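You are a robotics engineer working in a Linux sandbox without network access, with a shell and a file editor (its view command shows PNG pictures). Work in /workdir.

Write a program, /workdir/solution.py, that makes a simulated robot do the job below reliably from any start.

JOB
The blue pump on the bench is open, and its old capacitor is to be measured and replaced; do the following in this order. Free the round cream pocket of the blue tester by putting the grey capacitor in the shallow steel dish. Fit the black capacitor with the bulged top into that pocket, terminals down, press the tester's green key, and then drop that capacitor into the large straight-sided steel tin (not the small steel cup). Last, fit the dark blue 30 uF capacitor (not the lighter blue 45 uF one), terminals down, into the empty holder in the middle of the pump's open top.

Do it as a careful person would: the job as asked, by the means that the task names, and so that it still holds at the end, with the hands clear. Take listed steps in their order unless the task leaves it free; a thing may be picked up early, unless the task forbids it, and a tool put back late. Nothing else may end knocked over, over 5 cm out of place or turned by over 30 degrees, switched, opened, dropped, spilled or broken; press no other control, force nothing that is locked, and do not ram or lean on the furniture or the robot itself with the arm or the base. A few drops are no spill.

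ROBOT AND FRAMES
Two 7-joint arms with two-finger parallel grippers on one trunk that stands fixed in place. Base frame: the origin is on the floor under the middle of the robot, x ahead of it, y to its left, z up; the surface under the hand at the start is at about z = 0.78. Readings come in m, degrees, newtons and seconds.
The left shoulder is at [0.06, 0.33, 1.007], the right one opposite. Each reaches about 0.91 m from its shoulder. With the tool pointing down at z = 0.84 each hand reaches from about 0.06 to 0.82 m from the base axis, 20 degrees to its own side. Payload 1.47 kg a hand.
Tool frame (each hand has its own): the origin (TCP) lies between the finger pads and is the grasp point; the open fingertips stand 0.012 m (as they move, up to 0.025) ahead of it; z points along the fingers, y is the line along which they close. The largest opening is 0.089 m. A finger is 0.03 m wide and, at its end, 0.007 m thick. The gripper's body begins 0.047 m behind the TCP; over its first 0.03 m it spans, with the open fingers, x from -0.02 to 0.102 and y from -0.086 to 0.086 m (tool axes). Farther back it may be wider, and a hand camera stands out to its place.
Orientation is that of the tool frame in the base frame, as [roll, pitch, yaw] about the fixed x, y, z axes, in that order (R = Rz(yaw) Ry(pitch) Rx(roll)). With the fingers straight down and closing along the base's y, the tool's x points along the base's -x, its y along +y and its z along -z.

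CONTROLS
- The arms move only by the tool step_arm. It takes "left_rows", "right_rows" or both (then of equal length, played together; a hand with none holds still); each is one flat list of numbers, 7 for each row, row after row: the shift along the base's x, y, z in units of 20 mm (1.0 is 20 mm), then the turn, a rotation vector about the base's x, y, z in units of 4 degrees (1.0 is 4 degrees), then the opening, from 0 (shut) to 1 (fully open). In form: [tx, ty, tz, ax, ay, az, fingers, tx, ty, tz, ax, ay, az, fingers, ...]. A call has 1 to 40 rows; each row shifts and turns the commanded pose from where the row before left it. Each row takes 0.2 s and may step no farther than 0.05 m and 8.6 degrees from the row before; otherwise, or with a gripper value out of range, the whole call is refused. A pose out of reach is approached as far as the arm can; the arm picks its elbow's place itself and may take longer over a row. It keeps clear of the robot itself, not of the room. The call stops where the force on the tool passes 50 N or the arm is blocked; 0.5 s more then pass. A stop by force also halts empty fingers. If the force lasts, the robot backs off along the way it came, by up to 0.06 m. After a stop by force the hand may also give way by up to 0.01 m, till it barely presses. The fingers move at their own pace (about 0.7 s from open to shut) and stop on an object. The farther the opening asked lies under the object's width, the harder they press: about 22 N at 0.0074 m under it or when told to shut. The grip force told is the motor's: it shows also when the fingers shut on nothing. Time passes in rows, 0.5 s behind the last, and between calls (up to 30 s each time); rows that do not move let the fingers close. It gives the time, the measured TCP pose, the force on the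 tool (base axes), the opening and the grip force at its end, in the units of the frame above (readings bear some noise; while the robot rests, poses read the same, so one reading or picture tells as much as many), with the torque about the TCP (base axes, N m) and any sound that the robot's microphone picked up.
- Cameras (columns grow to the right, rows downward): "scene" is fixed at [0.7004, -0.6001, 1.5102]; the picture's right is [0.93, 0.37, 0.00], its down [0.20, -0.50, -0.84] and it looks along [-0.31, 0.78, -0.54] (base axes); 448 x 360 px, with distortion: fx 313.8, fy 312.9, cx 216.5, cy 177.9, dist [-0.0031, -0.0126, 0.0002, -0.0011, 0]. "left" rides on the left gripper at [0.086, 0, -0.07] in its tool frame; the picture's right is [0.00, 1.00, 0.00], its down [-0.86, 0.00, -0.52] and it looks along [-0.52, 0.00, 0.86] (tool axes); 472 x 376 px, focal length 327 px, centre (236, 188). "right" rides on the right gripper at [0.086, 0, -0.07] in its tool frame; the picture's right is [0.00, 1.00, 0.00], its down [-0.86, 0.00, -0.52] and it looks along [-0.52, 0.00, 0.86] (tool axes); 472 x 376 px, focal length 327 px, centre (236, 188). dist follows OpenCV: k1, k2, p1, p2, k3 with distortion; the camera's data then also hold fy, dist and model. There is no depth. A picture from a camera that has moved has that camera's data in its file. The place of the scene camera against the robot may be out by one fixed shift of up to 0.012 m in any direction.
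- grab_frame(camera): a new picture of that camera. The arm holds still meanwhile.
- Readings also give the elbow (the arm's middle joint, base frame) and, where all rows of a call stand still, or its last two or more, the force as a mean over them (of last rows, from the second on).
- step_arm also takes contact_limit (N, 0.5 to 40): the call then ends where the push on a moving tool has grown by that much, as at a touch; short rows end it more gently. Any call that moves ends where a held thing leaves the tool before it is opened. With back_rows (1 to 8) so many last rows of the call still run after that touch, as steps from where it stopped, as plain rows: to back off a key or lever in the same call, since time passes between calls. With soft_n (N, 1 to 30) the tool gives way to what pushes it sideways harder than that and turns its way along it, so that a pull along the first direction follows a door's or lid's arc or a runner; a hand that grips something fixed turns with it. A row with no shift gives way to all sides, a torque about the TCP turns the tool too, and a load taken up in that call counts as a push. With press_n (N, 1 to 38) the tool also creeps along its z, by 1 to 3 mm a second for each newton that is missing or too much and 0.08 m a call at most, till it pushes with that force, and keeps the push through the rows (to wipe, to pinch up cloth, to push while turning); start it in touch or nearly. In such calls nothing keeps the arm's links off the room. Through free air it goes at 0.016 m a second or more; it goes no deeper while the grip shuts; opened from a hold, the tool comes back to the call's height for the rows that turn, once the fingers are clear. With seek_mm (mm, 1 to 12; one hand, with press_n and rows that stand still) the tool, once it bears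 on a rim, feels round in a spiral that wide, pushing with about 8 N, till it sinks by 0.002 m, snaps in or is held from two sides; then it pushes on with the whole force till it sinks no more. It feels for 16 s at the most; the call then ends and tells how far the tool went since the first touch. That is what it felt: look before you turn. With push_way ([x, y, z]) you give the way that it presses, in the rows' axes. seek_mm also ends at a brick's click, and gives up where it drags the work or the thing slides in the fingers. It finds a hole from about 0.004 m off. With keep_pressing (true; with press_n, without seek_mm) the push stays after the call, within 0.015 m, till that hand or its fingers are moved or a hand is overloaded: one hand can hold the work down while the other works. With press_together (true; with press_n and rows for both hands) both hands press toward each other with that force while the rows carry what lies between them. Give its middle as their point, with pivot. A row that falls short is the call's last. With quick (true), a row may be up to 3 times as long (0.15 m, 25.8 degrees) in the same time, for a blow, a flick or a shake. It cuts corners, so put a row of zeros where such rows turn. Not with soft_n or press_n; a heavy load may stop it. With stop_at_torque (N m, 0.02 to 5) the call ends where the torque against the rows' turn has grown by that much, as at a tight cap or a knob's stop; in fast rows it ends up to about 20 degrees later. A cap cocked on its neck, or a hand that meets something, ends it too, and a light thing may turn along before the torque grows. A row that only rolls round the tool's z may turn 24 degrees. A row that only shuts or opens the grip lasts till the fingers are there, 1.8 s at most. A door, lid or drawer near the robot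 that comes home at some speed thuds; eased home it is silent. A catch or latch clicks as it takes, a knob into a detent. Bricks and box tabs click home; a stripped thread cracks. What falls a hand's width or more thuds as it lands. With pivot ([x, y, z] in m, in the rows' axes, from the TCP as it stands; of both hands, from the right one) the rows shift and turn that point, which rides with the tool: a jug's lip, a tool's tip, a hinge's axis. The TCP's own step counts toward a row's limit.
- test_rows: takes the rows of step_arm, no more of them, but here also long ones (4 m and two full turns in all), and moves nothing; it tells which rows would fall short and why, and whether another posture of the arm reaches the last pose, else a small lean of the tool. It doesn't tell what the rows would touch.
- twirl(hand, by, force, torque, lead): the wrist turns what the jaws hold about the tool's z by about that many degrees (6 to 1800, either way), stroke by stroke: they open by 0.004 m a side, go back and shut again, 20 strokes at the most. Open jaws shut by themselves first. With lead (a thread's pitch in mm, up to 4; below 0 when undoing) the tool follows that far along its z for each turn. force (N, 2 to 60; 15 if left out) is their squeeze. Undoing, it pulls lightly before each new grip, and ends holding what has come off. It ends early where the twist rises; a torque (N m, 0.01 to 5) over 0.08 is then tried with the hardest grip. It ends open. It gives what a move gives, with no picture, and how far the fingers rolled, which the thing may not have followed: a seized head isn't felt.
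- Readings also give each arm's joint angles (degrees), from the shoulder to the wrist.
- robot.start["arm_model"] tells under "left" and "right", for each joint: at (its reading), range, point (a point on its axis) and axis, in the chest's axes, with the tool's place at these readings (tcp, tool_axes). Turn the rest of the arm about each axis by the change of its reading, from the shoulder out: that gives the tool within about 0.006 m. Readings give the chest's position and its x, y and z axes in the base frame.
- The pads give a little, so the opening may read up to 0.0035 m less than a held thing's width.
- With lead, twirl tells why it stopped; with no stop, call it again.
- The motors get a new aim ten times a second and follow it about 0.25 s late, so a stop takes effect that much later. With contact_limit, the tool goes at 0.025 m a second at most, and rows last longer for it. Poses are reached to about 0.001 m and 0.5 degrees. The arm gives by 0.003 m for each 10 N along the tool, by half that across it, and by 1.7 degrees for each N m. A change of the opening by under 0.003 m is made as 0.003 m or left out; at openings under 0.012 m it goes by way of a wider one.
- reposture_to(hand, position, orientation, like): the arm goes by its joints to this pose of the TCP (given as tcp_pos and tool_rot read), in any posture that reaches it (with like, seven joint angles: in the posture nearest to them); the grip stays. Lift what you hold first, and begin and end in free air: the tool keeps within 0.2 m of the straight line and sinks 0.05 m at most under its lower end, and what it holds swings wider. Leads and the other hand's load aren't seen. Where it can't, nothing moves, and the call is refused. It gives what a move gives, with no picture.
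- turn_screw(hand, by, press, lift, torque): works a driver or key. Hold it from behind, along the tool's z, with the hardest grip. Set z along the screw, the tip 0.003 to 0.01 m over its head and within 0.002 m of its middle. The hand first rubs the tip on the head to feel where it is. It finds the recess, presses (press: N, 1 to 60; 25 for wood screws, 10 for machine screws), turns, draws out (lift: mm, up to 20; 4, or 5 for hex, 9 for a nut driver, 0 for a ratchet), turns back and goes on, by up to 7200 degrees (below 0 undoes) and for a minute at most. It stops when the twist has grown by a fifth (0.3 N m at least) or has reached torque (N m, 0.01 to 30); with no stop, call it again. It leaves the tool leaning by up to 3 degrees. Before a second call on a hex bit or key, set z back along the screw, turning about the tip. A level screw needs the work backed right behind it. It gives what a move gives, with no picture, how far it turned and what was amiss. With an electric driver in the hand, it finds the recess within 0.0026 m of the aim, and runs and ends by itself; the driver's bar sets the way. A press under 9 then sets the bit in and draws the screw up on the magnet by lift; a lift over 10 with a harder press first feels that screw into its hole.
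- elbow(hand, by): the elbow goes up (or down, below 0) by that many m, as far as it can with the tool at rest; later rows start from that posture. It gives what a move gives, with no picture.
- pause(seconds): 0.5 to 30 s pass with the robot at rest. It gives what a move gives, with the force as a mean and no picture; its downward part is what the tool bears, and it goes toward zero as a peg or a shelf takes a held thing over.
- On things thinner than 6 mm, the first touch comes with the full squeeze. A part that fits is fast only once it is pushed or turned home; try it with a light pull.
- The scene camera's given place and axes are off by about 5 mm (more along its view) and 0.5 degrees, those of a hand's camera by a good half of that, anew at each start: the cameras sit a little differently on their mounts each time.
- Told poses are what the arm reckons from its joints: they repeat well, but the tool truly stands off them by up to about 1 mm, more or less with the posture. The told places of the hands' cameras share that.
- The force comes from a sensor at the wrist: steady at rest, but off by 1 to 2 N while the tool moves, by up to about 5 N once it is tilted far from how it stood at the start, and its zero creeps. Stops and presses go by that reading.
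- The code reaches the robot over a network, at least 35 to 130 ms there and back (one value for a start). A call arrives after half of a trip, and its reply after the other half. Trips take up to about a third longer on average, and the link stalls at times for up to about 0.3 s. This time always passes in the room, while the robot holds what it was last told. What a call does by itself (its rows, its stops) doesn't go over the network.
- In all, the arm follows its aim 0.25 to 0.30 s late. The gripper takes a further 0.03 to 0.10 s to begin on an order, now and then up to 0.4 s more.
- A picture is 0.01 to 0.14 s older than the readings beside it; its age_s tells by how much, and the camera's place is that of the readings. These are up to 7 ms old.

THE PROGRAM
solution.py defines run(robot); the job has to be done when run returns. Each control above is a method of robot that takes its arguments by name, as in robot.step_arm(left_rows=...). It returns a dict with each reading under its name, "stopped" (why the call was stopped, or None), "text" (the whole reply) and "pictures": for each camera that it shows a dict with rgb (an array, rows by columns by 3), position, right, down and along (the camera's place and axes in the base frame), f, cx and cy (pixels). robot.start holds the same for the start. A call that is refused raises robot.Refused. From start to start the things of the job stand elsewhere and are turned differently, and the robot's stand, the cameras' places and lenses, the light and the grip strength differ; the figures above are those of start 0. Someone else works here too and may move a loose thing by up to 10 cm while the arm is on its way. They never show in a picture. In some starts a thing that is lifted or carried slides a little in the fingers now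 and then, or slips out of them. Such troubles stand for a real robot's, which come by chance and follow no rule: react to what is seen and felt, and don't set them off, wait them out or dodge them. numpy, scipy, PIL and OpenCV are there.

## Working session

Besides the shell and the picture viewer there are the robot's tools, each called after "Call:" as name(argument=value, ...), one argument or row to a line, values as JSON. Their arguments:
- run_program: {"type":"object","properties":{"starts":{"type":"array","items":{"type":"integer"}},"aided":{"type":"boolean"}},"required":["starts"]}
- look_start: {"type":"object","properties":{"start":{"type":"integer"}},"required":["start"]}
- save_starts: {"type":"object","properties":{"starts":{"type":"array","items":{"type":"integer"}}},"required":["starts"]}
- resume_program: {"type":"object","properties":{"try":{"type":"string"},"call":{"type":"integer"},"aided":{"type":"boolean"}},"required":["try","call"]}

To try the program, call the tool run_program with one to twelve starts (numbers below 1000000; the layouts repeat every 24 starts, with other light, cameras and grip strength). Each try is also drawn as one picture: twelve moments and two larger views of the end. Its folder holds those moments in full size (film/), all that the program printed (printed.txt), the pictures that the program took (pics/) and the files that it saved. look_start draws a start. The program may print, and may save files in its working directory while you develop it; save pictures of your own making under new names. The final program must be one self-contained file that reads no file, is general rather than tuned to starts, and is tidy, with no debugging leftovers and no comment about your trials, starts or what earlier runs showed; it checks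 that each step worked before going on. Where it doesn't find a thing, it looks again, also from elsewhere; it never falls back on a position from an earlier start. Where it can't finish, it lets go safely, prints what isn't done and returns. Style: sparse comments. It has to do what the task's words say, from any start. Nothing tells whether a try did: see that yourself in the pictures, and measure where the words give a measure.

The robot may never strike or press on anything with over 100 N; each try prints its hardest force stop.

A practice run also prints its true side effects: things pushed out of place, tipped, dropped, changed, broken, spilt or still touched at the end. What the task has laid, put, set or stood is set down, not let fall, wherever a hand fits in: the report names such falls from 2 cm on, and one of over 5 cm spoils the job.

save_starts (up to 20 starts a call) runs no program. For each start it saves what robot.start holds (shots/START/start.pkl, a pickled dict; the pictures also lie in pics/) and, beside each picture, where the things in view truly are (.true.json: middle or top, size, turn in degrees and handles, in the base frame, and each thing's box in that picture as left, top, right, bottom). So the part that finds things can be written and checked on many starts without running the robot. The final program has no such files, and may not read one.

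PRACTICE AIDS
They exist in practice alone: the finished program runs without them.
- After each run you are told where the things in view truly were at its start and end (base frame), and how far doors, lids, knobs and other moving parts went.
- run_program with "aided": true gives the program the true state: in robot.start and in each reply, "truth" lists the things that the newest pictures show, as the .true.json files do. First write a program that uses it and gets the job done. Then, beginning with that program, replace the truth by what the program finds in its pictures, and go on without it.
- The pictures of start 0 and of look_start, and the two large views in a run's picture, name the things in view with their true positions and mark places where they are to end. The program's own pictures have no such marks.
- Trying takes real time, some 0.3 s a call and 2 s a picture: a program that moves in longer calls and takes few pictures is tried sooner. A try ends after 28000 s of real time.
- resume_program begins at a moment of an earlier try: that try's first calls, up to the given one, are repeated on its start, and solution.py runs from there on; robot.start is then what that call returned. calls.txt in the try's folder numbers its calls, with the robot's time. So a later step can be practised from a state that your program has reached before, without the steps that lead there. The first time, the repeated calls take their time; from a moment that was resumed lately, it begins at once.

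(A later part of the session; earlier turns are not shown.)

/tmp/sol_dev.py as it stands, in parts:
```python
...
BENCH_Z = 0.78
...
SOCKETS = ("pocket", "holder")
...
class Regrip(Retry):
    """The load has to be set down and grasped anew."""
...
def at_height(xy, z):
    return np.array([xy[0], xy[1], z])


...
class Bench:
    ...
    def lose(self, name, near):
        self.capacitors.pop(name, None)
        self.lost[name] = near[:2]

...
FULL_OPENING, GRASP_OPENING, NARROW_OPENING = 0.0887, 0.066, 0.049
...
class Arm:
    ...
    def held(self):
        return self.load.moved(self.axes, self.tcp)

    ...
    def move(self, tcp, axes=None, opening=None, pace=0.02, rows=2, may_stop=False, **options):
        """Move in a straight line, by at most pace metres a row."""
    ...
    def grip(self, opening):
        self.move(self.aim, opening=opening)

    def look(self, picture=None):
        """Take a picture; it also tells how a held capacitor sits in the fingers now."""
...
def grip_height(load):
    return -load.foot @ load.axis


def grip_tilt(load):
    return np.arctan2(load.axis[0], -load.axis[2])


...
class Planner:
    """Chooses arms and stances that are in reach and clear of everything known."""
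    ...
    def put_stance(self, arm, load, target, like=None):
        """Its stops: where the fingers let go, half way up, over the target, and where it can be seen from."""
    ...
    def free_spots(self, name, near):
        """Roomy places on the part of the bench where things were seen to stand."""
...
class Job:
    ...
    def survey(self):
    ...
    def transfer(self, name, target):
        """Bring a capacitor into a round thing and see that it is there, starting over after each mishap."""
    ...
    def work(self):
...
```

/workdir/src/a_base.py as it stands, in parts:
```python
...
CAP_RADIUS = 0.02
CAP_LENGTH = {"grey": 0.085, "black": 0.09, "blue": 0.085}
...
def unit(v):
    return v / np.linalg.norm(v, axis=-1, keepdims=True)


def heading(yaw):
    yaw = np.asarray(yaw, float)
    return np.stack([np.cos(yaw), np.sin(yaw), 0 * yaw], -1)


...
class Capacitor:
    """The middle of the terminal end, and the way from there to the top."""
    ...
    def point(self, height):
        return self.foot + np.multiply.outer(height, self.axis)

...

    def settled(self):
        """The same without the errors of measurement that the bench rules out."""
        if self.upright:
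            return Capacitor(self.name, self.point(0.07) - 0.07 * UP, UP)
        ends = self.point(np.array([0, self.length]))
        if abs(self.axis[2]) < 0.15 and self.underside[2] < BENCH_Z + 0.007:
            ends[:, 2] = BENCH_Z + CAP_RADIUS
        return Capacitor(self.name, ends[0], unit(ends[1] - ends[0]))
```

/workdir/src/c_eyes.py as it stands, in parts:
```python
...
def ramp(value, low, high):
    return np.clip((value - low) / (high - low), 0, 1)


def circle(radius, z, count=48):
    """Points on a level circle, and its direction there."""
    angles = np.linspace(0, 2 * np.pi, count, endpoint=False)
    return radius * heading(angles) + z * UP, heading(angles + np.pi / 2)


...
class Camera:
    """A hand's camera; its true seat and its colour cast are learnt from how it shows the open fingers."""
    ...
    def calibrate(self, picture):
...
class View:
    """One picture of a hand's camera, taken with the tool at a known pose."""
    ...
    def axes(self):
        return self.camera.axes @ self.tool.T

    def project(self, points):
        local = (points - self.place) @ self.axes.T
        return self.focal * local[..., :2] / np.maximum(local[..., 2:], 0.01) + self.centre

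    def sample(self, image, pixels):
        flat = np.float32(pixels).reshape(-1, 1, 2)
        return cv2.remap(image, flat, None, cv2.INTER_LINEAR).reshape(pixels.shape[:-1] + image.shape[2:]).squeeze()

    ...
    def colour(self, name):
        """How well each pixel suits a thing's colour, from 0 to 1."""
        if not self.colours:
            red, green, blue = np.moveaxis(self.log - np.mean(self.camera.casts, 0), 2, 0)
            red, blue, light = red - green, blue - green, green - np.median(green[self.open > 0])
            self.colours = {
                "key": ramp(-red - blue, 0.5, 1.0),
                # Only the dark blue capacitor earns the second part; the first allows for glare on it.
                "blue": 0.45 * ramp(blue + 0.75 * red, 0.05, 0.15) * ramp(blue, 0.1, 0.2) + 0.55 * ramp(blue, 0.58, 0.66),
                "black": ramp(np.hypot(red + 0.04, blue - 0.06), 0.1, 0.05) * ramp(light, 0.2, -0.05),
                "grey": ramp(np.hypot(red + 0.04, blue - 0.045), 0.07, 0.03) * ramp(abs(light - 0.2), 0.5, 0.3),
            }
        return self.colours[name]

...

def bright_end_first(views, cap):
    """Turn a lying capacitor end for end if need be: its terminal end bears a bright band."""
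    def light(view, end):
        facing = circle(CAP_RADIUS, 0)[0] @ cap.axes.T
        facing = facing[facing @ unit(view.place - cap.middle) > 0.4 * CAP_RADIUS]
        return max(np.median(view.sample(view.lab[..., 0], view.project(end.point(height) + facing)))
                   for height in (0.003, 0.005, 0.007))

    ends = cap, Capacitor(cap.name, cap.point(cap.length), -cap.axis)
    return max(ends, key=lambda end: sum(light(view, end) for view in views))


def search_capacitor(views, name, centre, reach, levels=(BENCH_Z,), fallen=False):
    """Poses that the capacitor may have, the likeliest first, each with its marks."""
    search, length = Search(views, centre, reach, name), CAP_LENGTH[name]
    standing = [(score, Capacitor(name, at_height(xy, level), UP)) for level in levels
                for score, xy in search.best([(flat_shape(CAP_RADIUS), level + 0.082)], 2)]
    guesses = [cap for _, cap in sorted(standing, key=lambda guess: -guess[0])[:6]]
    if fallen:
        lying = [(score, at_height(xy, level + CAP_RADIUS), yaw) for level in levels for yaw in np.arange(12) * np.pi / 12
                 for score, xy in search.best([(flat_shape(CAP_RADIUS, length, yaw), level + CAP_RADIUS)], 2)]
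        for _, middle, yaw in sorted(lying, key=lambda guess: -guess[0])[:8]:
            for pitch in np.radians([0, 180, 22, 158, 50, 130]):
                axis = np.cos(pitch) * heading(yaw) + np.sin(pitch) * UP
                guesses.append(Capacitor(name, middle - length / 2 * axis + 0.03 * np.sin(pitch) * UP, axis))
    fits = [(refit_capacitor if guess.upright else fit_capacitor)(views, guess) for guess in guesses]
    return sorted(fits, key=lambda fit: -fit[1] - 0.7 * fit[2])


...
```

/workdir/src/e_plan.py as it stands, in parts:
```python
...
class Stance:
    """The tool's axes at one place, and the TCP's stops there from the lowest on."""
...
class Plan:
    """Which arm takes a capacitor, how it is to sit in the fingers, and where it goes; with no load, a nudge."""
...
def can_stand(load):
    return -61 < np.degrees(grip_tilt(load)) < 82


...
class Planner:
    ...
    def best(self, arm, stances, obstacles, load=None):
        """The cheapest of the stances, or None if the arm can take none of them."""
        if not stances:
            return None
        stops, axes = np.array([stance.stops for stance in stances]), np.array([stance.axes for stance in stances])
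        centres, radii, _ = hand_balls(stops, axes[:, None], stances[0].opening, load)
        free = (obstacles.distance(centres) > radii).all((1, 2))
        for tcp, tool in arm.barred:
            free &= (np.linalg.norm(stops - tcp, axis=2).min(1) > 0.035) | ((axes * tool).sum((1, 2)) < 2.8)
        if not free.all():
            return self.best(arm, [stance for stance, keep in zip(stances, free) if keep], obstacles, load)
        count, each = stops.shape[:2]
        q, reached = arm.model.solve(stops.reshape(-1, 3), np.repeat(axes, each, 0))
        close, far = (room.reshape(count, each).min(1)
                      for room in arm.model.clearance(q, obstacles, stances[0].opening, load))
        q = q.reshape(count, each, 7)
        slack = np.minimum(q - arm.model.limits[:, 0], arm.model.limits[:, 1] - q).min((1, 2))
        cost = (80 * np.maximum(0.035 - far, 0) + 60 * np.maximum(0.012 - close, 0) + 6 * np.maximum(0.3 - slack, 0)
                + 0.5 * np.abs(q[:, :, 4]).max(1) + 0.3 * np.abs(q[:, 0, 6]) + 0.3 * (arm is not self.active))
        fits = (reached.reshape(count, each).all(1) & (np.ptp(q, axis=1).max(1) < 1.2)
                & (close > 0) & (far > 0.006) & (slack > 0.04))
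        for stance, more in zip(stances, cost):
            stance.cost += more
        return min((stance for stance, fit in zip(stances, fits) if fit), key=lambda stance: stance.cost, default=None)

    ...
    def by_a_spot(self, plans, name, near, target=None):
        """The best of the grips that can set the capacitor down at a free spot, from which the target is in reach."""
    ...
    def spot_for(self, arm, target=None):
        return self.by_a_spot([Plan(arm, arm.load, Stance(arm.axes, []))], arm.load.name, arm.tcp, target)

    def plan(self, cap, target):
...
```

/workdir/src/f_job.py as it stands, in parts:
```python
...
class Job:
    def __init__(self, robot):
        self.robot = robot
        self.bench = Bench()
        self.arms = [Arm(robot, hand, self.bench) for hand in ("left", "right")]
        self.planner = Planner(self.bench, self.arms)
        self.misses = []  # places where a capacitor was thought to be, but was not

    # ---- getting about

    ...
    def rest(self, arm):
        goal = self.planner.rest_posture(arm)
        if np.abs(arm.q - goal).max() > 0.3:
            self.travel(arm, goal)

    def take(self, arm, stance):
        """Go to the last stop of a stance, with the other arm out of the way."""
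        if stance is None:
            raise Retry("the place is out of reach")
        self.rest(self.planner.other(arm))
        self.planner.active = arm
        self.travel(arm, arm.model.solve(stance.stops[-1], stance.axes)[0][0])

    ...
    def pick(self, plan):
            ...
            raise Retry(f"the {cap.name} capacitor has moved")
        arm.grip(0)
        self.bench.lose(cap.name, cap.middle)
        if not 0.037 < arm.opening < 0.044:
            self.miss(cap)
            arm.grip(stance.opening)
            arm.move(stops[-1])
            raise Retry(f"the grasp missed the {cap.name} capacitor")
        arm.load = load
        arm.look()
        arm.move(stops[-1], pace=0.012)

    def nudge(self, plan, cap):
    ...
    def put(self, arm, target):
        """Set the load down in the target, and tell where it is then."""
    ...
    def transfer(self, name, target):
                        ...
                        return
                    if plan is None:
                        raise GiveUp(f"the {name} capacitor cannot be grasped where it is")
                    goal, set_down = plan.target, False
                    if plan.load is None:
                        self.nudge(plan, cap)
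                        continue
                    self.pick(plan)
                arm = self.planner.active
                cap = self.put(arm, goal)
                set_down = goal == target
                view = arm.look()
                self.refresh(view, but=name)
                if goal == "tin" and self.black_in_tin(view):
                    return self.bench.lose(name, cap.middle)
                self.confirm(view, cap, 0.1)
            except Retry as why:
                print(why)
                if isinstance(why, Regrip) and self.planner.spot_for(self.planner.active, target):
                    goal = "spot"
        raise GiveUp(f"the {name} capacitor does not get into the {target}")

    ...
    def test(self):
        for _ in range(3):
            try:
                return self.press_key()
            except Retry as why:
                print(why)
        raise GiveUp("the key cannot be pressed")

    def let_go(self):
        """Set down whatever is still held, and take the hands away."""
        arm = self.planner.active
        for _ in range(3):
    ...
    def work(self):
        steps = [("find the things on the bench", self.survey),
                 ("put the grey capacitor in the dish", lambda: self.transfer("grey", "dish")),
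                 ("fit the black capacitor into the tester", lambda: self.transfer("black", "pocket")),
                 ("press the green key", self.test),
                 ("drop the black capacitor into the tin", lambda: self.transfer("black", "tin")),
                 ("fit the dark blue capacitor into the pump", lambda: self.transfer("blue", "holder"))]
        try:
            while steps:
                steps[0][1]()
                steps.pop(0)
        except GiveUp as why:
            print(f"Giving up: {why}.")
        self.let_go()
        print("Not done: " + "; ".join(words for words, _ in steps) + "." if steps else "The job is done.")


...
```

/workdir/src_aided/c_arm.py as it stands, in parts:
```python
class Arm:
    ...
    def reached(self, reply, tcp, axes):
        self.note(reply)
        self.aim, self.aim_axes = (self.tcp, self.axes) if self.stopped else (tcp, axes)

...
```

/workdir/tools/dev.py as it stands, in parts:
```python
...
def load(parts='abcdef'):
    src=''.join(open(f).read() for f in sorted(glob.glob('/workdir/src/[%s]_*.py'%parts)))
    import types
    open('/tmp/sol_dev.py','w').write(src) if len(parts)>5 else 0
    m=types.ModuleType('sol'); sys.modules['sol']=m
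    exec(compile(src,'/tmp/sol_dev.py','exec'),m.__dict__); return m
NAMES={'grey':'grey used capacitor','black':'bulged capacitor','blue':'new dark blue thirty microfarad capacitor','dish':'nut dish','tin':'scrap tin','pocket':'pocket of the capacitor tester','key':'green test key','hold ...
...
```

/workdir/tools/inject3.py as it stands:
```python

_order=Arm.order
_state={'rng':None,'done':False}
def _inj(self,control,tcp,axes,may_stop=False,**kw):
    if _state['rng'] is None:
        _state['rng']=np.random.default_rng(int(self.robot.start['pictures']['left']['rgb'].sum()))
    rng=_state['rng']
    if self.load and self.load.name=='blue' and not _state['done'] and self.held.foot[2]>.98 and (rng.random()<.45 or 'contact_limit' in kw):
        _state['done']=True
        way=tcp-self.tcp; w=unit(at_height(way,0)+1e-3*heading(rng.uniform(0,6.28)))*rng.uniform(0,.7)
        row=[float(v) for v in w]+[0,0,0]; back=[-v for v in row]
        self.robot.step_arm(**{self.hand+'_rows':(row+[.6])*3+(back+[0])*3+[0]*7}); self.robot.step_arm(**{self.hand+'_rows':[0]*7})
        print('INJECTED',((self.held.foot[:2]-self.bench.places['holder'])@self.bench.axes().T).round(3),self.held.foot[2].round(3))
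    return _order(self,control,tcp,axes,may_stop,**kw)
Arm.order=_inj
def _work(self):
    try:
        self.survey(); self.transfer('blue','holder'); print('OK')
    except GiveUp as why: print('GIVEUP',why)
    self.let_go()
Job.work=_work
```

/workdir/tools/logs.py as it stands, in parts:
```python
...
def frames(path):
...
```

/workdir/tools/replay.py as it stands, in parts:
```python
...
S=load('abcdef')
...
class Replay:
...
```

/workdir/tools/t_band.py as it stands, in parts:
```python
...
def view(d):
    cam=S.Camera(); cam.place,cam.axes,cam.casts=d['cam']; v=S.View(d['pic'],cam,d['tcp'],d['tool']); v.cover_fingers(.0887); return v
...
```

```bash
cd /workdir; cat > /tmp/t84.py <<'E'
import sys; sys.path.insert(0,'tools')
from replay import *
def _work(self):
    self.survey(); self.transfer('blue','holder'); print('OK')
S.Job.work=_work
_p=S.Planner.plan
def p(self,cap,t):
    r=_p(self,cap,t); print(R.i,'plan',r.arm.hand,r.target,np.degrees(S.grip_tilt(r.load)).round(),S.grip_height(r.load).round(3),r.load.foot,r.stance.cost,self.bench.places.get('spot')); return r
S.Planner.plan=p
def hook(R):
    a=J.planner.active
    if a.load and R.i>74: print(R.i,np.degrees(S.grip_tilt(a.load)).round(1),S.grip_height(a.load).round(4),a.load.foot)
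R=Replay('runs/027_start84',78,hook); J=S.Job(R)
S.ATTEMPTS=6
try: J.work()
except (End,S.GiveUp): pass
a=J.planner.active; print(J.bench.places, J.planner.homes)
for s in J.planner.free_spots('blue',a.tcp):
    J.bench.places['spot']=s; print(s,J.planner.put_stance(a,a.load,'spot') is not None)
E
python /tmp/t84.py 2>&1 | uniq
```

```text
0 plan left holder 31.0 0.077 [-0.0397  0.      0.066 ] 0.1639433594223184 None
the blue capacitor slipped out of the fingers
29 plan right spot -112.0 0.075 [ 0.0743 -0.     -0.0163] 3.356471054959 [0.4774 0.0785]
the blue capacitor slipped out of the fingers
47 plan left spot 112.0 0.043 [-0.0447  0.     -0.0043] 4.523412577208496 [0.4774 0.0785]
70 plan left spot 74.0 0.022 [-0.0178  0.      0.0177] 5.023499346446748 [0.4024 0.0185]
76 74.0 0.022 [-0.0178  0.      0.0177]
77 74.4 0.0204 [-0.0164 -0.0002  0.017 ]
the spot is out of reach with this grip
{'key': array([ 0.6979, -0.1803]), 'pocket': array([ 0.7028, -0.0853]), 'holder': array([0.6027, 0.2409]), 'dish': array([ 0.5643, -0.2665]), 'tin': array([0.3565, 0.1563]), 'spot': array([0.5224, 0.0485])} [array([ 0.4962, -0.0164]), array([0.3955, 0.0046]), array([ 0.6979, -0.1803]), array([ 0.7028, -0.0853]), array([0.6027, 0.2409]), array([ 0.5643, -0.2665]), array([0.3574, 0.1533])]
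[0.4024 0.0185] False
[0.4774 0.0785] False
[ 0.5224 -0.1165] False
[ 0.4774 -0.1165] False
[0.4324 0.0635] False
[ 0.4174 -0.0265] False
[0.5674 0.0185] False
[ 0.5674 -0.0715] False
[0.4624 0.1235] False
[0.5224 0.0485] False
```

```bash
cd /workdir; python - <<'E'
import re
def sub(path,a,b):
    s=open(path).read(); assert s.count(a)==1,(path,a,s.count(a)); open(path,'w').write(s.replace(a,b))
sub('src/a_base.py','''    def settled(self):''','''    def reversed(self):
        return Capacitor(self.name, self.point(self.length), -self.axis)

    def settled(self):''')
s=open('src/c_eyes.py').read()
a=s.index('def bright_end_first'); b=s.index('def search_capacitor')
s=s[:a]+'''def banded_end_first(views, cap):
    """Turn a lying capacitor end for end if need be: a narrow band runs round its terminal end."""
    def band(view, end):
        facing = circle(CAP_RADIUS, 0)[0] @ cap.axes.T
        facing = facing[facing @ unit(view.place - cap.middle) > 0.4 * CAP_RADIUS]
        rings = end.point(np.arange(-0.01, 0.021, 0.001))[:, None] + facing
        shade = np.median(view.sample(view.lab, view.project(rings)), 1)
        return ((shade[4:-4] - shade[:-8]) * (shade[4:-4] - shade[8:])).sum(1).max()

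    return max(cap, cap.reversed(), key=lambda end: sum(band(view, end) for view in views))


def terminals_on_top(view, cap):
    """Whether the picture shows the brass terminal rings on the end that was taken for the top."""
    top = cap.point(cap.length)
    face = np.vstack([circle(0.001 * r, 0, 3 * r)[0] for r in range(1, 16, 2)]) @ cap.axes.T + top
    facing = cap.axis @ unit(view.place - top) > 0.25
    return facing and view.sample(view.colour("brass"), view.project(face)).mean() > 0.15


'''+s[b:]
open('src/c_eyes.py','w').write(s)
sub('src/c_eyes.py','''                "key": ramp(-red - blue, 0.5, 1.0),
''','''                "key": ramp(-red - blue, 0.5, 1.0),
                "brass": ramp(-blue, 0.35, 0.5),
''')
sub('src/f_job.py','bright_end_first','banded_end_first')
E
cat > tools/t_brass.py <<'E'
"""brass test on all in-hand looks right after a grip"""
import os; os.environ['OMP_NUM_THREADS']='1'
import sys; sys.path.insert(0,'tools')
from dev import *; from logs import *
from scipy.spatial.transform import Rotation
S=load('abcdef')
# colour statistics only: brass share in the region between the pads
res=[]
for p in sorted(glob.glob('runs/02[4-7]_start*/log.pkl')):
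    F=frames(p); cams={}
    for f in F:
        c=f['cam']
        if c=='scene' or c+'_tcp_pos' not in f['read']: continue
        tcp=np.array(f['read'][c+'_tcp_pos']); tool=Rotation.from_euler('xyz',f['read'][c+'_tool_rot'],degrees=True).as_matrix(); o=f['read'][c+'_opening']
        cam=cams.setdefault(c,S.Camera())
        if o>.0877 and len(cam.fingers)<1: cam.calibrate(f['pic'])
        if .037<o<.044 and 'pick' in f['st']:
            v=S.View(f['pic'],cam,tcp,tool)
            cs=[(np.linalg.norm(np.array(f['truth'][NAMES[k]]['centre'])-tcp),k) for k in('grey','black','blue') if NAMES[k] in f['truth']]
            if not cs: continue
            k=min(cs)[1]; t=f['truth'][NAMES[k]]; mid=np.array(t['centre'])
            ax=S.UP if t.get('tilt',0)<10 else S.heading(np.radians(t['yaw']+90))
            sc=[]
            for a in (ax,-ax):
                cap=S.Capacitor(k,mid-a*S.CAP_LENGTH[k]/2,a); top=cap.point(cap.length)
                face=np.vstack([S.circle(0.001*r,0,3*r)[0] for r in range(1,16,2)])@cap.axes.T+top
                if cap.axis@S.unit(v.place-top)>.25: sc.append(round(float(v.sample(v.colour('brass'),v.project(face)).mean()),2))
            if t.get('tilt',0)>=10 or max(sc+[0])>0.01: print(p,f['i'],k,t.get('tilt'),sc,flush=True)
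E
timeout 570 python tools/t_brass.py
```

```text
runs/024_start1029/log.pkl 87 black 89 [0.0]
runs/024_start53/log.pkl 98 black 90 [0.0]
runs/026_start66/log.pkl 146 blue 90 [0.0]
runs/026_start69/log.pkl 146 blue 90 [0.0]
runs/026_start71/log.pkl 154 blue 90 [0.45]
runs/026_start71/log.pkl 176 blue 90 [0.0]
runs/026_start72/log.pkl 146 blue 90 [0.0]
runs/026_start73/log.pkl 43 grey 35 []
runs/026_start74/log.pkl 113 black 89 [0.0]
runs/026_start74/log.pkl 158 blue 90 [0.0]
runs/027_start75/log.pkl 43 blue 90 [0.0]
runs/027_start77/log.pkl 41 blue 90 [0.0]
runs/027_start80/log.pkl 45 blue 90 []
runs/027_start80/log.pkl 68 blue 90 [0.38]
runs/027_start81/log.pkl 37 blue 90 [0.0]
runs/027_start84/log.pkl 36 blue 90 [0.44]
runs/027_start84/log.pkl 58 blue 90 []
runs/027_start84/log.pkl 77 blue 90 [0.0]
```

```bash
cd /workdir; python - <<'E'
def sub(path,a,b):
    s=open(path).read(); assert s.count(a)==1,(path,a,s.count(a)); open(path,'w').write(s.replace(a,b))
f='src/f_job.py'
sub(f,'''        self.misses = []  # places where a capacitor was thought to be, but was not
''','''        self.misses = []  # places where a capacitor was thought to be, but was not
        self.source = None  # the stance in which the load was picked up
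''')
sub(f,'''        arm.load = load
        arm.look()
        arm.move(stops[-1], pace=0.012)
''','''        arm.load, self.source = load, Stance(axes, stops, opening=stance.opening)
        if terminals_on_top(arm.look(), arm.held):
            arm.load = arm.load.reversed()
        arm.move(stops[-1], pace=0.012)

    def put_back(self, arm):
        """Return the load to where it was picked up, and shun that grip from now on."""
        self.take(arm, self.source)
        arm.move(self.source.stops[0], self.source.axes, contact_limit=5)
        self.bench.lose(arm.load.name, arm.held.middle)
        arm.load = None
        arm.barred.append((self.source.stops[0], self.source.axes))
        arm.grip(self.source.opening)
        arm.move(self.source.stops[-1])
''')
sub(f,'''        if stance is None:
            raise Regrip(f"the {target} is out of reach with this grip")
''','''        if stance is None or target in SOCKETS and not can_stand(arm.load):
            raise Regrip(f"the {target} is out of reach with this grip")
''')
sub(f,'''                arm = self.planner.active
                cap = self.put(arm, goal)
''','''                arm = self.planner.active
                if goal is None:
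                    self.put_back(arm)
                    continue
                cap = self.put(arm, goal)
''')
sub(f,'''                if isinstance(why, Regrip) and self.planner.spot_for(self.planner.active, target):
                    goal = "spot"
''','''                if isinstance(why, Regrip):
                    goal = "spot" if goal != "spot" and self.planner.spot_for(self.planner.active, target) else None
''')
sub(f,'''        for _ in range(3):
            try:
                if arm.load and self.planner.spot_for(arm):
                    self.put(arm, "spot")
                if arm.load:
                    arm.move(at_height(arm.aim, BENCH_Z), contact_limit=5)
                    arm.load = None
                    arm.grip(GRASP_OPENING)
                return self.rest(arm)
''','''        for attempt in range(4):
            try:
                if arm.load and attempt < 2 and self.planner.spot_for(arm):
                    self.put(arm, "spot")
                if arm.load:
                    self.put_back(arm)
                return self.rest(arm)
''')
sub(f,'''        except GiveUp as why:
            print(f"Giving up: {why}.")''','''        except (GiveUp, Retry, self.robot.Refused) as why:
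            print(f"Giving up: {why}.")''')
e='src/e_plan.py'
sub(e,'''(close > 0) & (far > 0.006) & (slack > 0.04))''','''(close > 0) & (far > spare) & (slack > 7 * spare))''')
sub(e,'''        fits = (reached.reshape''','''        spare = 0.002 if arm.load else 0.006  # a plan leaves room for the load to sit a little otherwise
        fits = (reached.reshape''')
sub(e,'''        return self.by_a_spot([Plan(arm, arm.load, Stance(arm.axes, []))], arm.load.name, arm.tcp, target)
''','''        """Choose a free spot for the load, if possible one from which the target is in reach."""
        plans = [Plan(arm, arm.load, Stance(arm.axes, []))]
        return any(self.by_a_spot(plans, arm.load.name, arm.tcp, after) for after in (target, None))
''')
E
python /tmp/t84.py 2>&1 | uniq | head -8; python tools/t_end.py runs/027_start80 40 b 2>&1 | tail -3
```

```text
0 plan left holder 31.0 0.077 [-0.0397  0.      0.066 ] 0.1639433594223184 None
the blue capacitor slipped out of the fingers
29 plan right spot -112.0 0.075 [ 0.0743 -0.     -0.0163] 3.356471054959 [0.4774 0.0785]
the blue capacitor slipped out of the fingers
47 plan left spot 112.0 0.043 [-0.0447  0.     -0.0043] 4.523412577208496 [0.4774 0.0785]
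70 plan left spot 74.0 0.022 [-0.0178  0.      0.0177] 5.023499346446748 [0.4024 0.0185]
76 74.0 0.022 [-0.0178  0.      0.0177]
77 74.4 0.0204 [-0.0164 -0.0002  0.017 ]
    _b=S.bright_end_first
       ^^^^^^^^^^^^^^^^^^
AttributeError: module 'sol' has no attribute 'bright_end_first'. Did you mean: 'banded_end_first'?
```

```bash
cd /workdir; sed -i 's/bright_end_first/banded_end_first/g' tools/t_end.py; python tools/t_end.py runs/027_start80 34 b 2>&1 | grep end; python /tmp/t84.py 2>&1 | uniq | tail -12; cat tools/inject.py; cat src/[a-f]_*.py tools/inject3.py tools/logger.py > solution.py
```

```text
34 end [0.463 0.576 0.797] [ 0.18 -0.98  0.02] -> [0.478 0.493 0.799] [-0.18  0.98 -0.02]
78 74.4 0.0204 [-0.0164 -0.0002  0.017 ]
{'key': array([ 0.6979, -0.1803]), 'pocket': array([ 0.7028, -0.0853]), 'holder': array([0.6027, 0.2409]), 'dish': array([ 0.5643, -0.2665]), 'tin': array([0.3565, 0.1563]), 'spot': array([0.4024, 0.0185])} [array([ 0.4962, -0.0164]), array([0.3955, 0.0046]), array([ 0.6979, -0.1803]), array([ 0.7028, -0.0853]), array([0.6027, 0.2409]), array([ 0.5643, -0.2665]), array([0.3574, 0.1533])]
[0.4024 0.0185] True
[0.4774 0.0785] False
[ 0.5224 -0.1165] True
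[ 0.4774 -0.1165] True
[0.4324 0.0635] True
[ 0.4174 -0.0265] True
[0.5674 0.0185] False
[ 0.5674 -0.0715] False
[0.4624 0.1235] False
[0.5224 0.0485] False

_order=Arm.order
_state={'rng':None,'done':set(),'n':0}
def _inj(self,control,tcp,axes,may_stop=False,**kw):
    if _state['rng'] is None:
        _state['rng']=np.random.default_rng(int(abs(self.robot.start['left_tcp_pos'][0])*1e4)+int(self.robot.start['pictures']['left']['rgb'].sum()))
        _state["who"]=_state["rng"].choice(["grey","black","black2","blue"],2,replace=False)
    rng=_state['rng']
    if self.load:
        key=self.load.name+('2' if self.load.name=='black' and _state.get('key') else '')
        if key in _state['who'] and key not in _state['done'] and self.held.foot[2]>.84 and (rng.random()<.5 or 'contact_limit' in kw) and self.held.foot[2]<1.05:
            _state['done'].add(key)
            w=heading(rng.uniform(0,6.28))*rng.uniform(.3,.9)
            row=[float(v) for v in w]+[0,0,0]; back=[-v for v in row]
            self.robot.step_arm(**{self.hand+'_rows':(row+[.6])*3+(back+[0])*3+[0]*7}); self.robot.step_arm(**{self.hand+'_rows':[0]*7})
            print('INJECTED',key,self.held.foot.round(3))
    return _order(self,control,tcp,axes,may_stop,**kw)
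Arm.order=_inj
_test=Job.test
def _t(self):
    _test(self); _state['key']=1
Job.test=_t
```

Call:
run_program(
  starts=[80,84,85,86,87,88,89,90,91,92,93,94],
  aided=true,
)

```text
start 80: the program ran to its end; ended at 164 s after 77 calls; force stops 0; side effects: none; picture: runs/028_start80/film.png
truly, at the start (base frame, m): grey used capacitor middle [0.7, 0.215, 0.843], turned -90.0 degrees; nut dish middle [0.561, 0.084, 0.801], turned 4.0 degrees; bulged capacitor middle [0.5, 0.246, 0.825], turned 36.0 degrees; pocket of the capacitor tester top [0.7, 0.215, 0.801], turned -90.0 degrees; green test key middle [0.7, 0.12, 0.836], slid to -0.0 (shut 0.0, open 0.004); scrap tin middle [0.307, 0.562, 0.825], turned -108.0 degrees; new dark blue thirty microfarad capacitor middle [0.418, 0.359, 0.822], turned -171.0 degrees
truly, at the end (base frame, m): grey used capacitor middle [0.7, 0.215, 0.843], turned -90.0 degrees; nut dish middle [0.561, 0.084, 0.801], turned 4.0 degrees; bulged capacitor middle [0.5, 0.246, 0.825], turned 36.0 degrees; pocket of the capacitor tester top [0.7, 0.215, 0.801], turned -90.0 degrees; green test key middle [0.7, 0.12, 0.836], slid to -0.0 (shut 0.0, open 0.004); scrap tin middle [0.307, 0.562, 0.825], turned -108.0 degrees; new dark blue thirty microfarad capacitor middle [0.6, 0.54, 1.091], turned -17.0 degrees
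truly, parts that move: green test key slides from 0 (shut) to 4 (open) mm: -0 at the start, -0 to -0 on the way, -0 at the end; blue pump impeller turns from 0 (shut) to 360 (open) degrees: 0 at the start, 0 to 0 on the way, 0 at the end
INJECTED [-0.113 -0.1  ] 1.153
the blue capacitor slipped out of the fingers
OK

start 84: the program ran to its end; ended at 211 s after 95 calls; force stops 0; side effects: none; picture: runs/028_start84/film.png
truly, at the start (base frame, m): grey used capacitor middle [0.7, -0.085, 0.843], turned -90.0 degrees; nut dish middle [0.564, -0.266, 0.801], turned 76.0 degrees; bulged capacitor middle [0.495, -0.017, 0.825], turned -126.0 degrees; pocket of the capacitor tester top [0.7, -0.085, 0.801], turned -90.0 degrees; green test key middle [0.7, -0.18, 0.836], slid to -0.0 (shut 0.0, open 0.004); scrap tin middle [0.356, 0.154, 0.825], turned 144.0 degrees; new dark blue thirty microfarad capacitor middle [0.395, 0.004, 0.822], turned 1.0 degrees
truly, at the end (base frame, m): grey used capacitor middle [0.7, -0.085, 0.843], turned -90.0 degrees; nut dish middle [0.564, -0.266, 0.801], turned 76.0 degrees; bulged capacitor middle [0.495, -0.017, 0.825], turned -126.0 degrees; pocket of the capacitor tester top [0.7, -0.085, 0.801], turned -90.0 degrees; green test key middle [0.7, -0.18, 0.836], slid to -0.0 (shut 0.0, open 0.004); scrap tin middle [0.356, 0.154, 0.825], turned 144.0 degrees; new dark blue thirty microfarad capacitor middle [0.599, 0.241, 1.091], turned -163.0 degrees
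truly, parts that move: green test key slides from 0 (shut) to 4 (open) mm: -0 at the start, -0 to -0 on the way, -0 at the end; blue pump impeller turns from 0 (shut) to 360 (open) degrees: 0 at the start, 0 to 0 on the way, 0 at the end; right bench drawer slides from 0 (shut) to 330 (open) mm: 0 at the start, 0 to 0 on the way, 0 at the end
INJECTED [-0.111 -0.107] 1.153
the blue capacitor slipped out of the fingers
OK

start 85: the program ran to its end; ended at 99 s after 51 calls; force stops 0; side effects: none; picture: runs/028_start85/film.png
truly, at the start (base frame, m): grey used capacitor middle [0.75, -0.435, 0.843], turned -90.0 degrees; nut dish middle [0.539, -0.625, 0.801], turned -83.0 degrees; bulged capacitor middle [0.448, -0.504, 0.825], turned 11.0 degrees; pocket of the capacitor tester top [0.75, -0.435, 0.801], turned -90.0 degrees; green test key middle [0.75, -0.53, 0.836], slid to -0.0 (shut 0.0, open 0.004); scrap tin middle [0.369, -0.214, 0.825], turned 64.0 degrees; new dark blue thirty microfarad capacitor middle [0.555, -0.333, 0.822], turned -96.0 degrees; blue pump capacitor holder top [0.65, -0.11, 1.049], turned -90.0 degrees
truly, at the end (base frame, m): grey used capacitor middle [0.75, -0.435, 0.843], turned -90.0 degrees; nut dish middle [0.539, -0.625, 0.801], turned -83.0 degrees; bulged capacitor middle [0.448, -0.504, 0.825], turned 11.0 degrees; pocket of the capacitor tester top [0.75, -0.435, 0.801], turned -90.0 degrees; green test key middle [0.75, -0.53, 0.836], slid to -0.0 (shut 0.0, open 0.004); scrap tin middle [0.369, -0.214, 0.825], turned 64.0 degrees; new dark blue thirty microfarad capacitor middle [0.651, -0.11, 1.091], turned -90.0 degrees; blue pump capacitor holder top [0.65, -0.11, 1.049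], turned -90.0 degrees
truly, parts that move: green test key slides from 0 (shut) to 4 (open) mm: -0 at the start, -0 to -0 on the way, -0 at the end; right bench drawer slides from 0 (shut) to 330 (open) mm: 0 at the start, 0 to 0 on the way, 0 at the end
INJECTED [-0. -0.] 1.127
the blue capacitor slipped out of the fingers
OK

start 86: the program ran to its end; ended at 216 s after 105 calls; force stops 0; side effects: scrap tin was pushed out of place; picture: runs/028_start86/film.png
truly, at the start (base frame, m): grey used capacitor middle [0.65, -0.035, 0.843], turned -90.0 degrees; nut dish middle [0.51, -0.229, 0.801], turned 176.0 degrees; bulged capacitor middle [0.516, -0.106, 0.825], turned 83.0 degrees; pocket of the capacitor tester top [0.65, -0.035, 0.801], turned -90.0 degrees; green test key middle [0.65, -0.13, 0.836], slid to -0.0 (shut 0.0, open 0.004); scrap tin middle [0.295, 0.17, 0.825], turned -9.0 degrees; new dark blue thirty microfarad capacitor middle [0.368, 0.03, 0.822], turned -116.0 degrees; blue pump capacitor holder top [0.55, 0.29, 1.049], turned -90.0 degrees; blue pump cord middle [0.598, 0.139, 0.921]; blue submersible pump middle [0.548, 0.251, 0.947], turned -90.0 degrees
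truly, at the end (base frame, m): grey used capacitor middle [0.65, -0.035, 0.843], turned -90.0 degrees; nut dish middle [0.51, -0.229, 0.801], turned 176.0 degrees; bulged capacitor middle [0.516, -0.106, 0.825], turned 83.0 degrees; pocket of the capacitor tester top [0.65, -0.035, 0.801], turned -90.0 degrees; green test key middle [0.65, -0.13, 0.836], slid to -0.0 (shut 0.0, open 0.004); scrap tin middle [0.25, 0.132, 0.825], turned -8.0 degrees; new dark blue thirty microfarad capacitor middle [0.551, 0.29, 1.091], turned -23.0 degrees
truly, parts that move: green test key slides from 0 (shut) to 4 (open) mm: -0 at the start, -0 to -0 on the way, -0 at the end; orange breaker lever turns from -32 (shut) to 32 (open) degrees: -32 at the start, -32 to -32 on the way, -32 at the end; blue pump impeller turns from 0 (shut) to 360 (open) degrees: 0 at the start, 0 to 0 on the way, 0 at the end; left bench drawer slides from 0 (shut) to 330 (open) mm: 0 at the start, 0 to 0 on the way, 0 at the end
INJECTED [-0.089 -0.065] 1.152
the blue capacitor slipped out of the fingers
OK

start 87: the program ran to its end; ended at 342 s after 108 calls; force stops 0; side effects: none; picture: runs/028_start87/film.png
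truly, at the start (base frame, m): grey used capacitor middle [0.7, -0.235, 0.843], turned -90.0 degrees; nut dish middle [0.454, -0.471, 0.801], turned 150.0 degrees; bulged capacitor middle [0.579, -0.306, 0.825], turned -77.0 degrees; pocket of the capacitor tester top [0.7, -0.235, 0.801], turned -90.0 degrees; green test key middle [0.7, -0.33, 0.836], slid to -0.0 (shut 0.0, open 0.004); scrap tin middle [0.379, 0.026, 0.825], turned -144.0 degrees; new dark blue thirty microfarad capacitor middle [0.478, -0.22, 0.822], turned 62.0 degrees; blue pump capacitor holder top [0.6, 0.09, 1.049], turned -90.0 degrees; blue submersible pump middle [0.598, 0.051, 0.947], turned -90.0 degrees
truly, at the end (base frame, m): grey used capacitor middle [0.7, -0.235, 0.843], turned -90.0 degrees; nut dish middle [0.454, -0.471, 0.801], turned 150.0 degrees; bulged capacitor middle [0.579, -0.306, 0.825], turned -77.0 degrees; pocket of the capacitor tester top [0.7, -0.235, 0.801], turned -90.0 degrees; green test key middle [0.7, -0.33, 0.836], slid to -0.0 (shut 0.0, open 0.004); scrap tin middle [0.379, 0.026, 0.825], turned -144.0 degrees; new dark blue thirty microfarad capacitor middle [0.6, 0.09, 1.091], turned 100.0 degrees; blue pump capacitor holder top [0.6, 0.09, 1.049], turned -90.0 degrees
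truly, parts that move: green test key slides from 0 (shut) to 4 (open) mm: -0 at the start, -0 to -0 on the way, -0 at the end; blue pump impeller turns from 0 (shut) to 360 (open) degrees: 0 at the start, 0 to 0 on the way, 0 at the end; orange breaker lever turns from -32 (shut) to 32 (open) degrees: -32 at the start, -32 to -32 on the way, -32 at the end; inner race of the new bearing turns from 0 (shut) to 360 (open) degrees: -0 at the start, -0 to -0 on the way, -0 at the end
INJECTED [ 0. -0.] 1.125
the blue capacitor slipped out of the fingers
OK

start 88: the program ran to its end; ended at 315 s after 124 calls; force stops 0; side effects: none; picture: runs/028_start88/film.png
truly, at the start (base frame, m): grey used capacitor middle [0.515, -0.7, 0.843], turned 180.0 degrees; nut dish middle [0.344, -0.483, 0.801], turned 59.0 degrees; bulged capacitor middle [0.489, -0.619, 0.825], turned 133.0 degrees; pocket of the capacitor tester top [0.515, -0.7, 0.801], turned 180.0 degrees; green test key middle [0.42, -0.7, 0.836], slid to -0.0 (shut 0.0, open 0.004); scrap tin middle [0.743, -0.326, 0.825], turned 87.0 degrees; new dark blue thirty microfarad capacitor middle [0.543, -0.382, 0.822], turned -110.0 degrees; blue pump capacitor holder top [0.84, -0.6, 1.049], turned 180.0 degrees
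truly, at the end (base frame, m): grey used capacitor middle [0.515, -0.7, 0.843], turned 180.0 degrees; nut dish middle [0.344, -0.483, 0.801], turned 59.0 degrees; bulged capacitor middle [0.489, -0.619, 0.825], turned 133.0 degrees; pocket of the capacitor tester top [0.515, -0.7, 0.801], turned 180.0 degrees; green test key middle [0.42, -0.7, 0.836], slid to -0.0 (shut 0.0, open 0.004); scrap tin middle [0.743, -0.326, 0.825], turned 87.0 degrees; new dark blue thirty microfarad capacitor middle [0.84, -0.599, 1.091], turned -173.0 degrees
truly, parts that move: green test key slides from 0 (shut) to 4 (open) mm: -0 at the start, -0 to -0 on the way, -0 at the end; blue pump impeller turns from 0 (shut) to 360 (open) degrees: 0 at the start, 0 to 0 on the way, 0 at the end; right bench drawer slides from 0 (shut) to 330 (open) mm: 0 at the start, 0 to 0 on the way, 0 at the end
the blue capacitor slipped out of the fingers
the blue capacitor slipped out of the fingers
the blue capacitor is not where it was
INJECTED [0. 0.] 1.128
the blue capacitor slipped out of the fingers
OK

start 89: the program ran to its end; ended at 538 s after 181 calls; force stops 0; side effects: none; picture: runs/028_start89/film.png
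truly, at the start (base frame, m): grey used capacitor middle [0.7, 0.015, 0.843], turned -90.0 degrees; nut dish middle [0.562, -0.18, 0.801], turned 29.0 degrees; bulged capacitor middle [0.513, 0.076, 0.825], turned -104.0 degrees; pocket of the capacitor tester top [0.7, 0.015, 0.801], turned -90.0 degrees; green test key middle [0.7, -0.08, 0.836], slid to -0.0 (shut 0.0, open 0.004); scrap tin middle [0.356, 0.328, 0.825], turned -63.0 degrees; new dark blue thirty microfarad capacitor middle [0.376, 0.095, 0.822], turned 158.0 degrees; blue submersible pump middle [0.598, 0.301, 0.947], turned -90.0 degrees; blue pump cord middle [0.646, 0.191, 0.923]
truly, at the end (base frame, m): grey used capacitor middle [0.7, 0.015, 0.843], turned -90.0 degrees; nut dish middle [0.562, -0.18, 0.801], turned 29.0 degrees; bulged capacitor middle [0.513, 0.076, 0.825], turned -104.0 degrees; pocket of the capacitor tester top [0.7, 0.015, 0.801], turned -90.0 degrees; green test key middle [0.7, -0.08, 0.836], slid to -0.0 (shut 0.0, open 0.004); scrap tin middle [0.356, 0.328, 0.825], turned -63.0 degrees; new dark blue thirty microfarad capacitor middle [0.6, 0.341, 1.091], turned 155.0 degrees
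truly, parts that move: green test key slides from 0 (shut) to 4 (open) mm: -0 at the start, -0 to -0 on the way, -0 at the end; right bench drawer slides from 0 (shut) to 330 (open) mm: 0 at the start, 0 to 0 on the way, 0 at the end; blue pump impeller turns from 0 (shut) to 360 (open) degrees: 0 at the start, 0 to 0 on the way, 0 at the end; orange breaker lever turns from -32 (shut) to 32 (open) degrees: -32 at the start, -32 to -32 on the way, -32 at the end
the blue capacitor slipped out of the fingers
the blue capacitor slipped out of the fingers
INJECTED [-0. -0.] 1.13
the blue capacitor slipped out of the fingers
OK

start 90: the program ran to its end; ended at 100 s after 52 calls; force stops 0; side effects: none; picture: runs/028_start90/film.png
truly, at the start (base frame, m): grey used capacitor middle [0.65, -0.035, 0.843], turned -90.0 degrees; nut dish middle [0.499, -0.249, 0.801], turned 69.0 degrees; bulged capacitor middle [0.508, -0.029, 0.825], turned 103.0 degrees; pocket of the capacitor tester top [0.65, -0.035, 0.801], turned -90.0 degrees; green test key middle [0.65, -0.13, 0.836], slid to -0.0 (shut 0.0, open 0.004); scrap tin middle [0.348, 0.181, 0.825], turned -37.0 degrees; new dark blue thirty microfarad capacitor middle [0.421, 0.025, 0.822], turned 107.0 degrees; blue submersible pump middle [0.548, 0.251, 0.947], turned -90.0 degrees; blue pump cord middle [0.598, 0.139, 0.921]
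truly, at the end (base frame, m): grey used capacitor middle [0.65, -0.035, 0.843], turned -90.0 degrees; nut dish middle [0.499, -0.249, 0.801], turned 69.0 degrees; bulged capacitor middle [0.508, -0.029, 0.825], turned 103.0 degrees; pocket of the capacitor tester top [0.65, -0.035, 0.801], turned -90.0 degrees; green test key middle [0.65, -0.13, 0.836], slid to -0.0 (shut 0.0, open 0.004); scrap tin middle [0.348, 0.181, 0.825], turned -37.0 degrees; new dark blue thirty microfarad capacitor middle [0.55, 0.29, 1.091], turned 148.0 degrees
truly, parts that move: green test key slides from 0 (shut) to 4 (open) mm: -0 at the start, -0 to -0 on the way, -0 at the end; blue pump impeller turns from 0 (shut) to 360 (open) degrees: 0 at the start, 0 to 0 on the way, 0 at the end
INJECTED [-0.051  0.002] 1.13
the blue capacitor slipped out of the fingers
OK

start 91: the program ran to its end; ended at 223 s after 98 calls; force stops 0; side effects: none; picture: runs/028_start91/film.png
truly, at the start (base frame, m): grey used capacitor middle [0.7, -0.135, 0.843], turned -90.0 degrees; nut dish middle [0.505, -0.353, 0.801], turned -68.0 degrees; bulged capacitor middle [0.537, -0.168, 0.825], turned -125.0 degrees; pocket of the capacitor tester top [0.7, -0.135, 0.801], turned -90.0 degrees; green test key middle [0.7, -0.23, 0.836], slid to -0.0 (shut 0.0, open 0.004); scrap tin middle [0.335, 0.099, 0.825], turned 2.0 degrees; new dark blue thirty microfarad capacitor middle [0.395, -0.072, 0.822], turned 97.0 degrees
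truly, at the end (base frame, m): grey used capacitor middle [0.7, -0.135, 0.843], turned -90.0 degrees; nut dish middle [0.505, -0.353, 0.801], turned -68.0 degrees; bulged capacitor middle [0.537, -0.168, 0.825], turned -125.0 degrees; pocket of the capacitor tester top [0.7, -0.135, 0.801], turned -90.0 degrees; green test key middle [0.7, -0.23, 0.836], slid to -0.0 (shut 0.0, open 0.004); scrap tin middle [0.335, 0.099, 0.825], turned 2.0 degrees; new dark blue thirty microfarad capacitor middle [0.601, 0.188, 1.091], turned -132.0 degrees
truly, parts that move: green test key slides from 0 (shut) to 4 (open) mm: -0 at the start, -0 to -0 on the way, -0 at the end; right bench drawer slides from 0 (shut) to 330 (open) mm: 0 at the start, 0 to 0 on the way, 0 at the end; blue pump impeller turns from 0 (shut) to 360 (open) degrees: 0 at the start, 0 to 0 on the way, 0 at the end
the blue capacitor slipped out of the fingers
the blue capacitor slipped out of the fingers
INJECTED [-0.158 -0.08 ] 1.152
the blue capacitor slipped out of the fingers
OK

start 92: the program ran to its end; ended at 102 s after 54 calls; force stops 0; side effects: none; picture: runs/028_start92/film.png
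truly, at the start (base frame, m): grey used capacitor middle [0.7, -0.285, 0.843], turned -90.0 degrees; nut dish middle [0.497, -0.44, 0.801], turned 58.0 degrees; bulged capacitor middle [0.578, -0.288, 0.825], turned -31.0 degrees; pocket of the capacitor tester top [0.7, -0.285, 0.801], turned -90.0 degrees; green test key middle [0.7, -0.38, 0.836], slid to -0.0 (shut 0.0, open 0.004); scrap tin middle [0.312, -0.039, 0.825], turned -144.0 degrees; new dark blue thirty microfarad capacitor middle [0.456, -0.076, 0.822], turned -101.0 degrees; blue submersible pump middle [0.598, 0.001, 0.947], turned -90.0 degrees; blue pump cord middle [0.646, -0.109, 0.923]
truly, at the end (base frame, m): grey used capacitor middle [0.7, -0.285, 0.843], turned -90.0 degrees; nut dish middle [0.497, -0.44, 0.801], turned 58.0 degrees; bulged capacitor middle [0.578, -0.288, 0.825], turned -31.0 degrees; pocket of the capacitor tester top [0.7, -0.285, 0.801], turned -90.0 degrees; green test key middle [0.7, -0.38, 0.836], slid to -0.0 (shut 0.0, open 0.004); scrap tin middle [0.312, -0.039, 0.825], turned -144.0 degrees; new dark blue thirty microfarad capacitor middle [0.6, 0.04, 1.091], turned -78.0 degrees
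truly, parts that move: green test key slides from 0 (shut) to 4 (open) mm: -0 at the start, -0 to -0 on the way, -0 at the end; right bench drawer slides from 0 (shut) to 330 (open) mm: 0 at the start, 0 to 0 on the way, 0 at the end
INJECTED [-0.  0.] 1.128
the blue capacitor slipped out of the fingers
OK

start 93: the program ran to its end; ended at 173 s after 90 calls; force stops 0; side effects: none; picture: runs/028_start93/film.png
truly, at the start (base frame, m): grey used capacitor middle [0.718, -0.555, 0.843], turned -135.0 degrees; nut dish middle [0.342, -0.474, 0.801], turned 1.0 degrees; bulged capacitor middle [0.484, -0.376, 0.825], turned -63.0 degrees; pocket of the capacitor tester top [0.718, -0.555, 0.801], turned -135.0 degrees; green test key middle [0.651, -0.622, 0.836], slid to -0.0 (shut 0.0, open 0.004); scrap tin middle [0.651, -0.113, 0.825], turned -58.0 degrees; new dark blue thirty microfarad capacitor middle [0.531, -0.291, 0.822], turned -80.0 degrees
truly, at the end (base frame, m): grey used capacitor middle [0.718, -0.555, 0.843], turned -135.0 degrees; nut dish middle [0.342, -0.474, 0.801], turned 1.0 degrees; bulged capacitor middle [0.484, -0.376, 0.825], turned -63.0 degrees; pocket of the capacitor tester top [0.718, -0.555, 0.801], turned -135.0 degrees; green test key middle [0.651, -0.622, 0.836], slid to -0.0 (shut 0.0, open 0.004); scrap tin middle [0.651, -0.113, 0.825], turned -58.0 degrees; new dark blue thirty microfarad capacitor middle [0.876, -0.256, 1.091], turned -116.0 degrees
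truly, parts that move: green test key slides from 0 (shut) to 4 (open) mm: -0 at the start, -0 to -0 on the way, -0 at the end; right bench drawer slides from 0 (shut) to 330 (open) mm: 0 at the start, 0 to 0 on the way, 0 at the end; blue pump impeller turns from 0 (shut) to 360 (open) degrees: 0 at the start, 0 to 0 on the way, 0 at the end
INJECTED [-0.231 -0.157] 0.987
the blue capacitor slipped out of the fingers
OK

start 94: the program ran to its end; ended at 517 s after 126 calls; force stops 0; side effects: new cap on the floor; picture: runs/028_start94/film.png
truly, at the start (base frame, m): grey used capacitor middle [0.8, 0.215, 0.843], turned -90.0 degrees; nut dish middle [0.634, -0.029, 0.801], turned -27.0 degrees; bulged capacitor middle [0.645, 0.136, 0.825], turned 173.0 degrees; pocket of the capacitor tester top [0.8, 0.215, 0.801], turned -90.0 degrees; green test key middle [0.8, 0.12, 0.836], slid to -0.0 (shut 0.0, open 0.004); scrap tin middle [0.497, 0.484, 0.825], turned -105.0 degrees; new dark blue thirty microfarad capacitor middle [0.604, 0.282, 0.822], turned -59.0 degrees; blue pump capacitor holder top [0.7, 0.54, 1.049], turned -90.0 degrees
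truly, at the end (base frame, m): grey used capacitor middle [0.8, 0.215, 0.843], turned -90.0 degrees; nut dish middle [0.634, -0.029, 0.801], turned -27.0 degrees; bulged capacitor middle [0.645, 0.136, 0.825], turned 173.0 degrees; pocket of the capacitor tester top [0.8, 0.215, 0.801], turned -90.0 degrees; green test key middle [0.8, 0.12, 0.836], slid to -0.0 (shut 0.0, open 0.004); scrap tin middle [0.497, 0.484, 0.825], turned -105.0 degrees; blue pump capacitor holder top [0.7, 0.54, 1.049], turned -90.0 degrees
truly, parts that move: green test key slides from 0 (shut) to 4 (open) mm: -0 at the start, -0 to -0 on the way, -0 at the end; blue pump impeller turns from 0 (shut) to 360 (open) degrees: 0 at the start, 0 to 0 on the way, 0 at the end; right bench drawer slides from 0 (shut) to 330 (open) mm: 0 at the start, 0 to 0 on the way, 0 at the end; orange breaker lever turns from -32 (shut) to 32 (open) degrees: -32 at the start, -32 to -32 on the way, -32 at the end
INJECTED [-0.14  -0.089] 1.153
the blue capacitor slipped out of the fingers
GIVEUP the blue capacitor cannot be found
```

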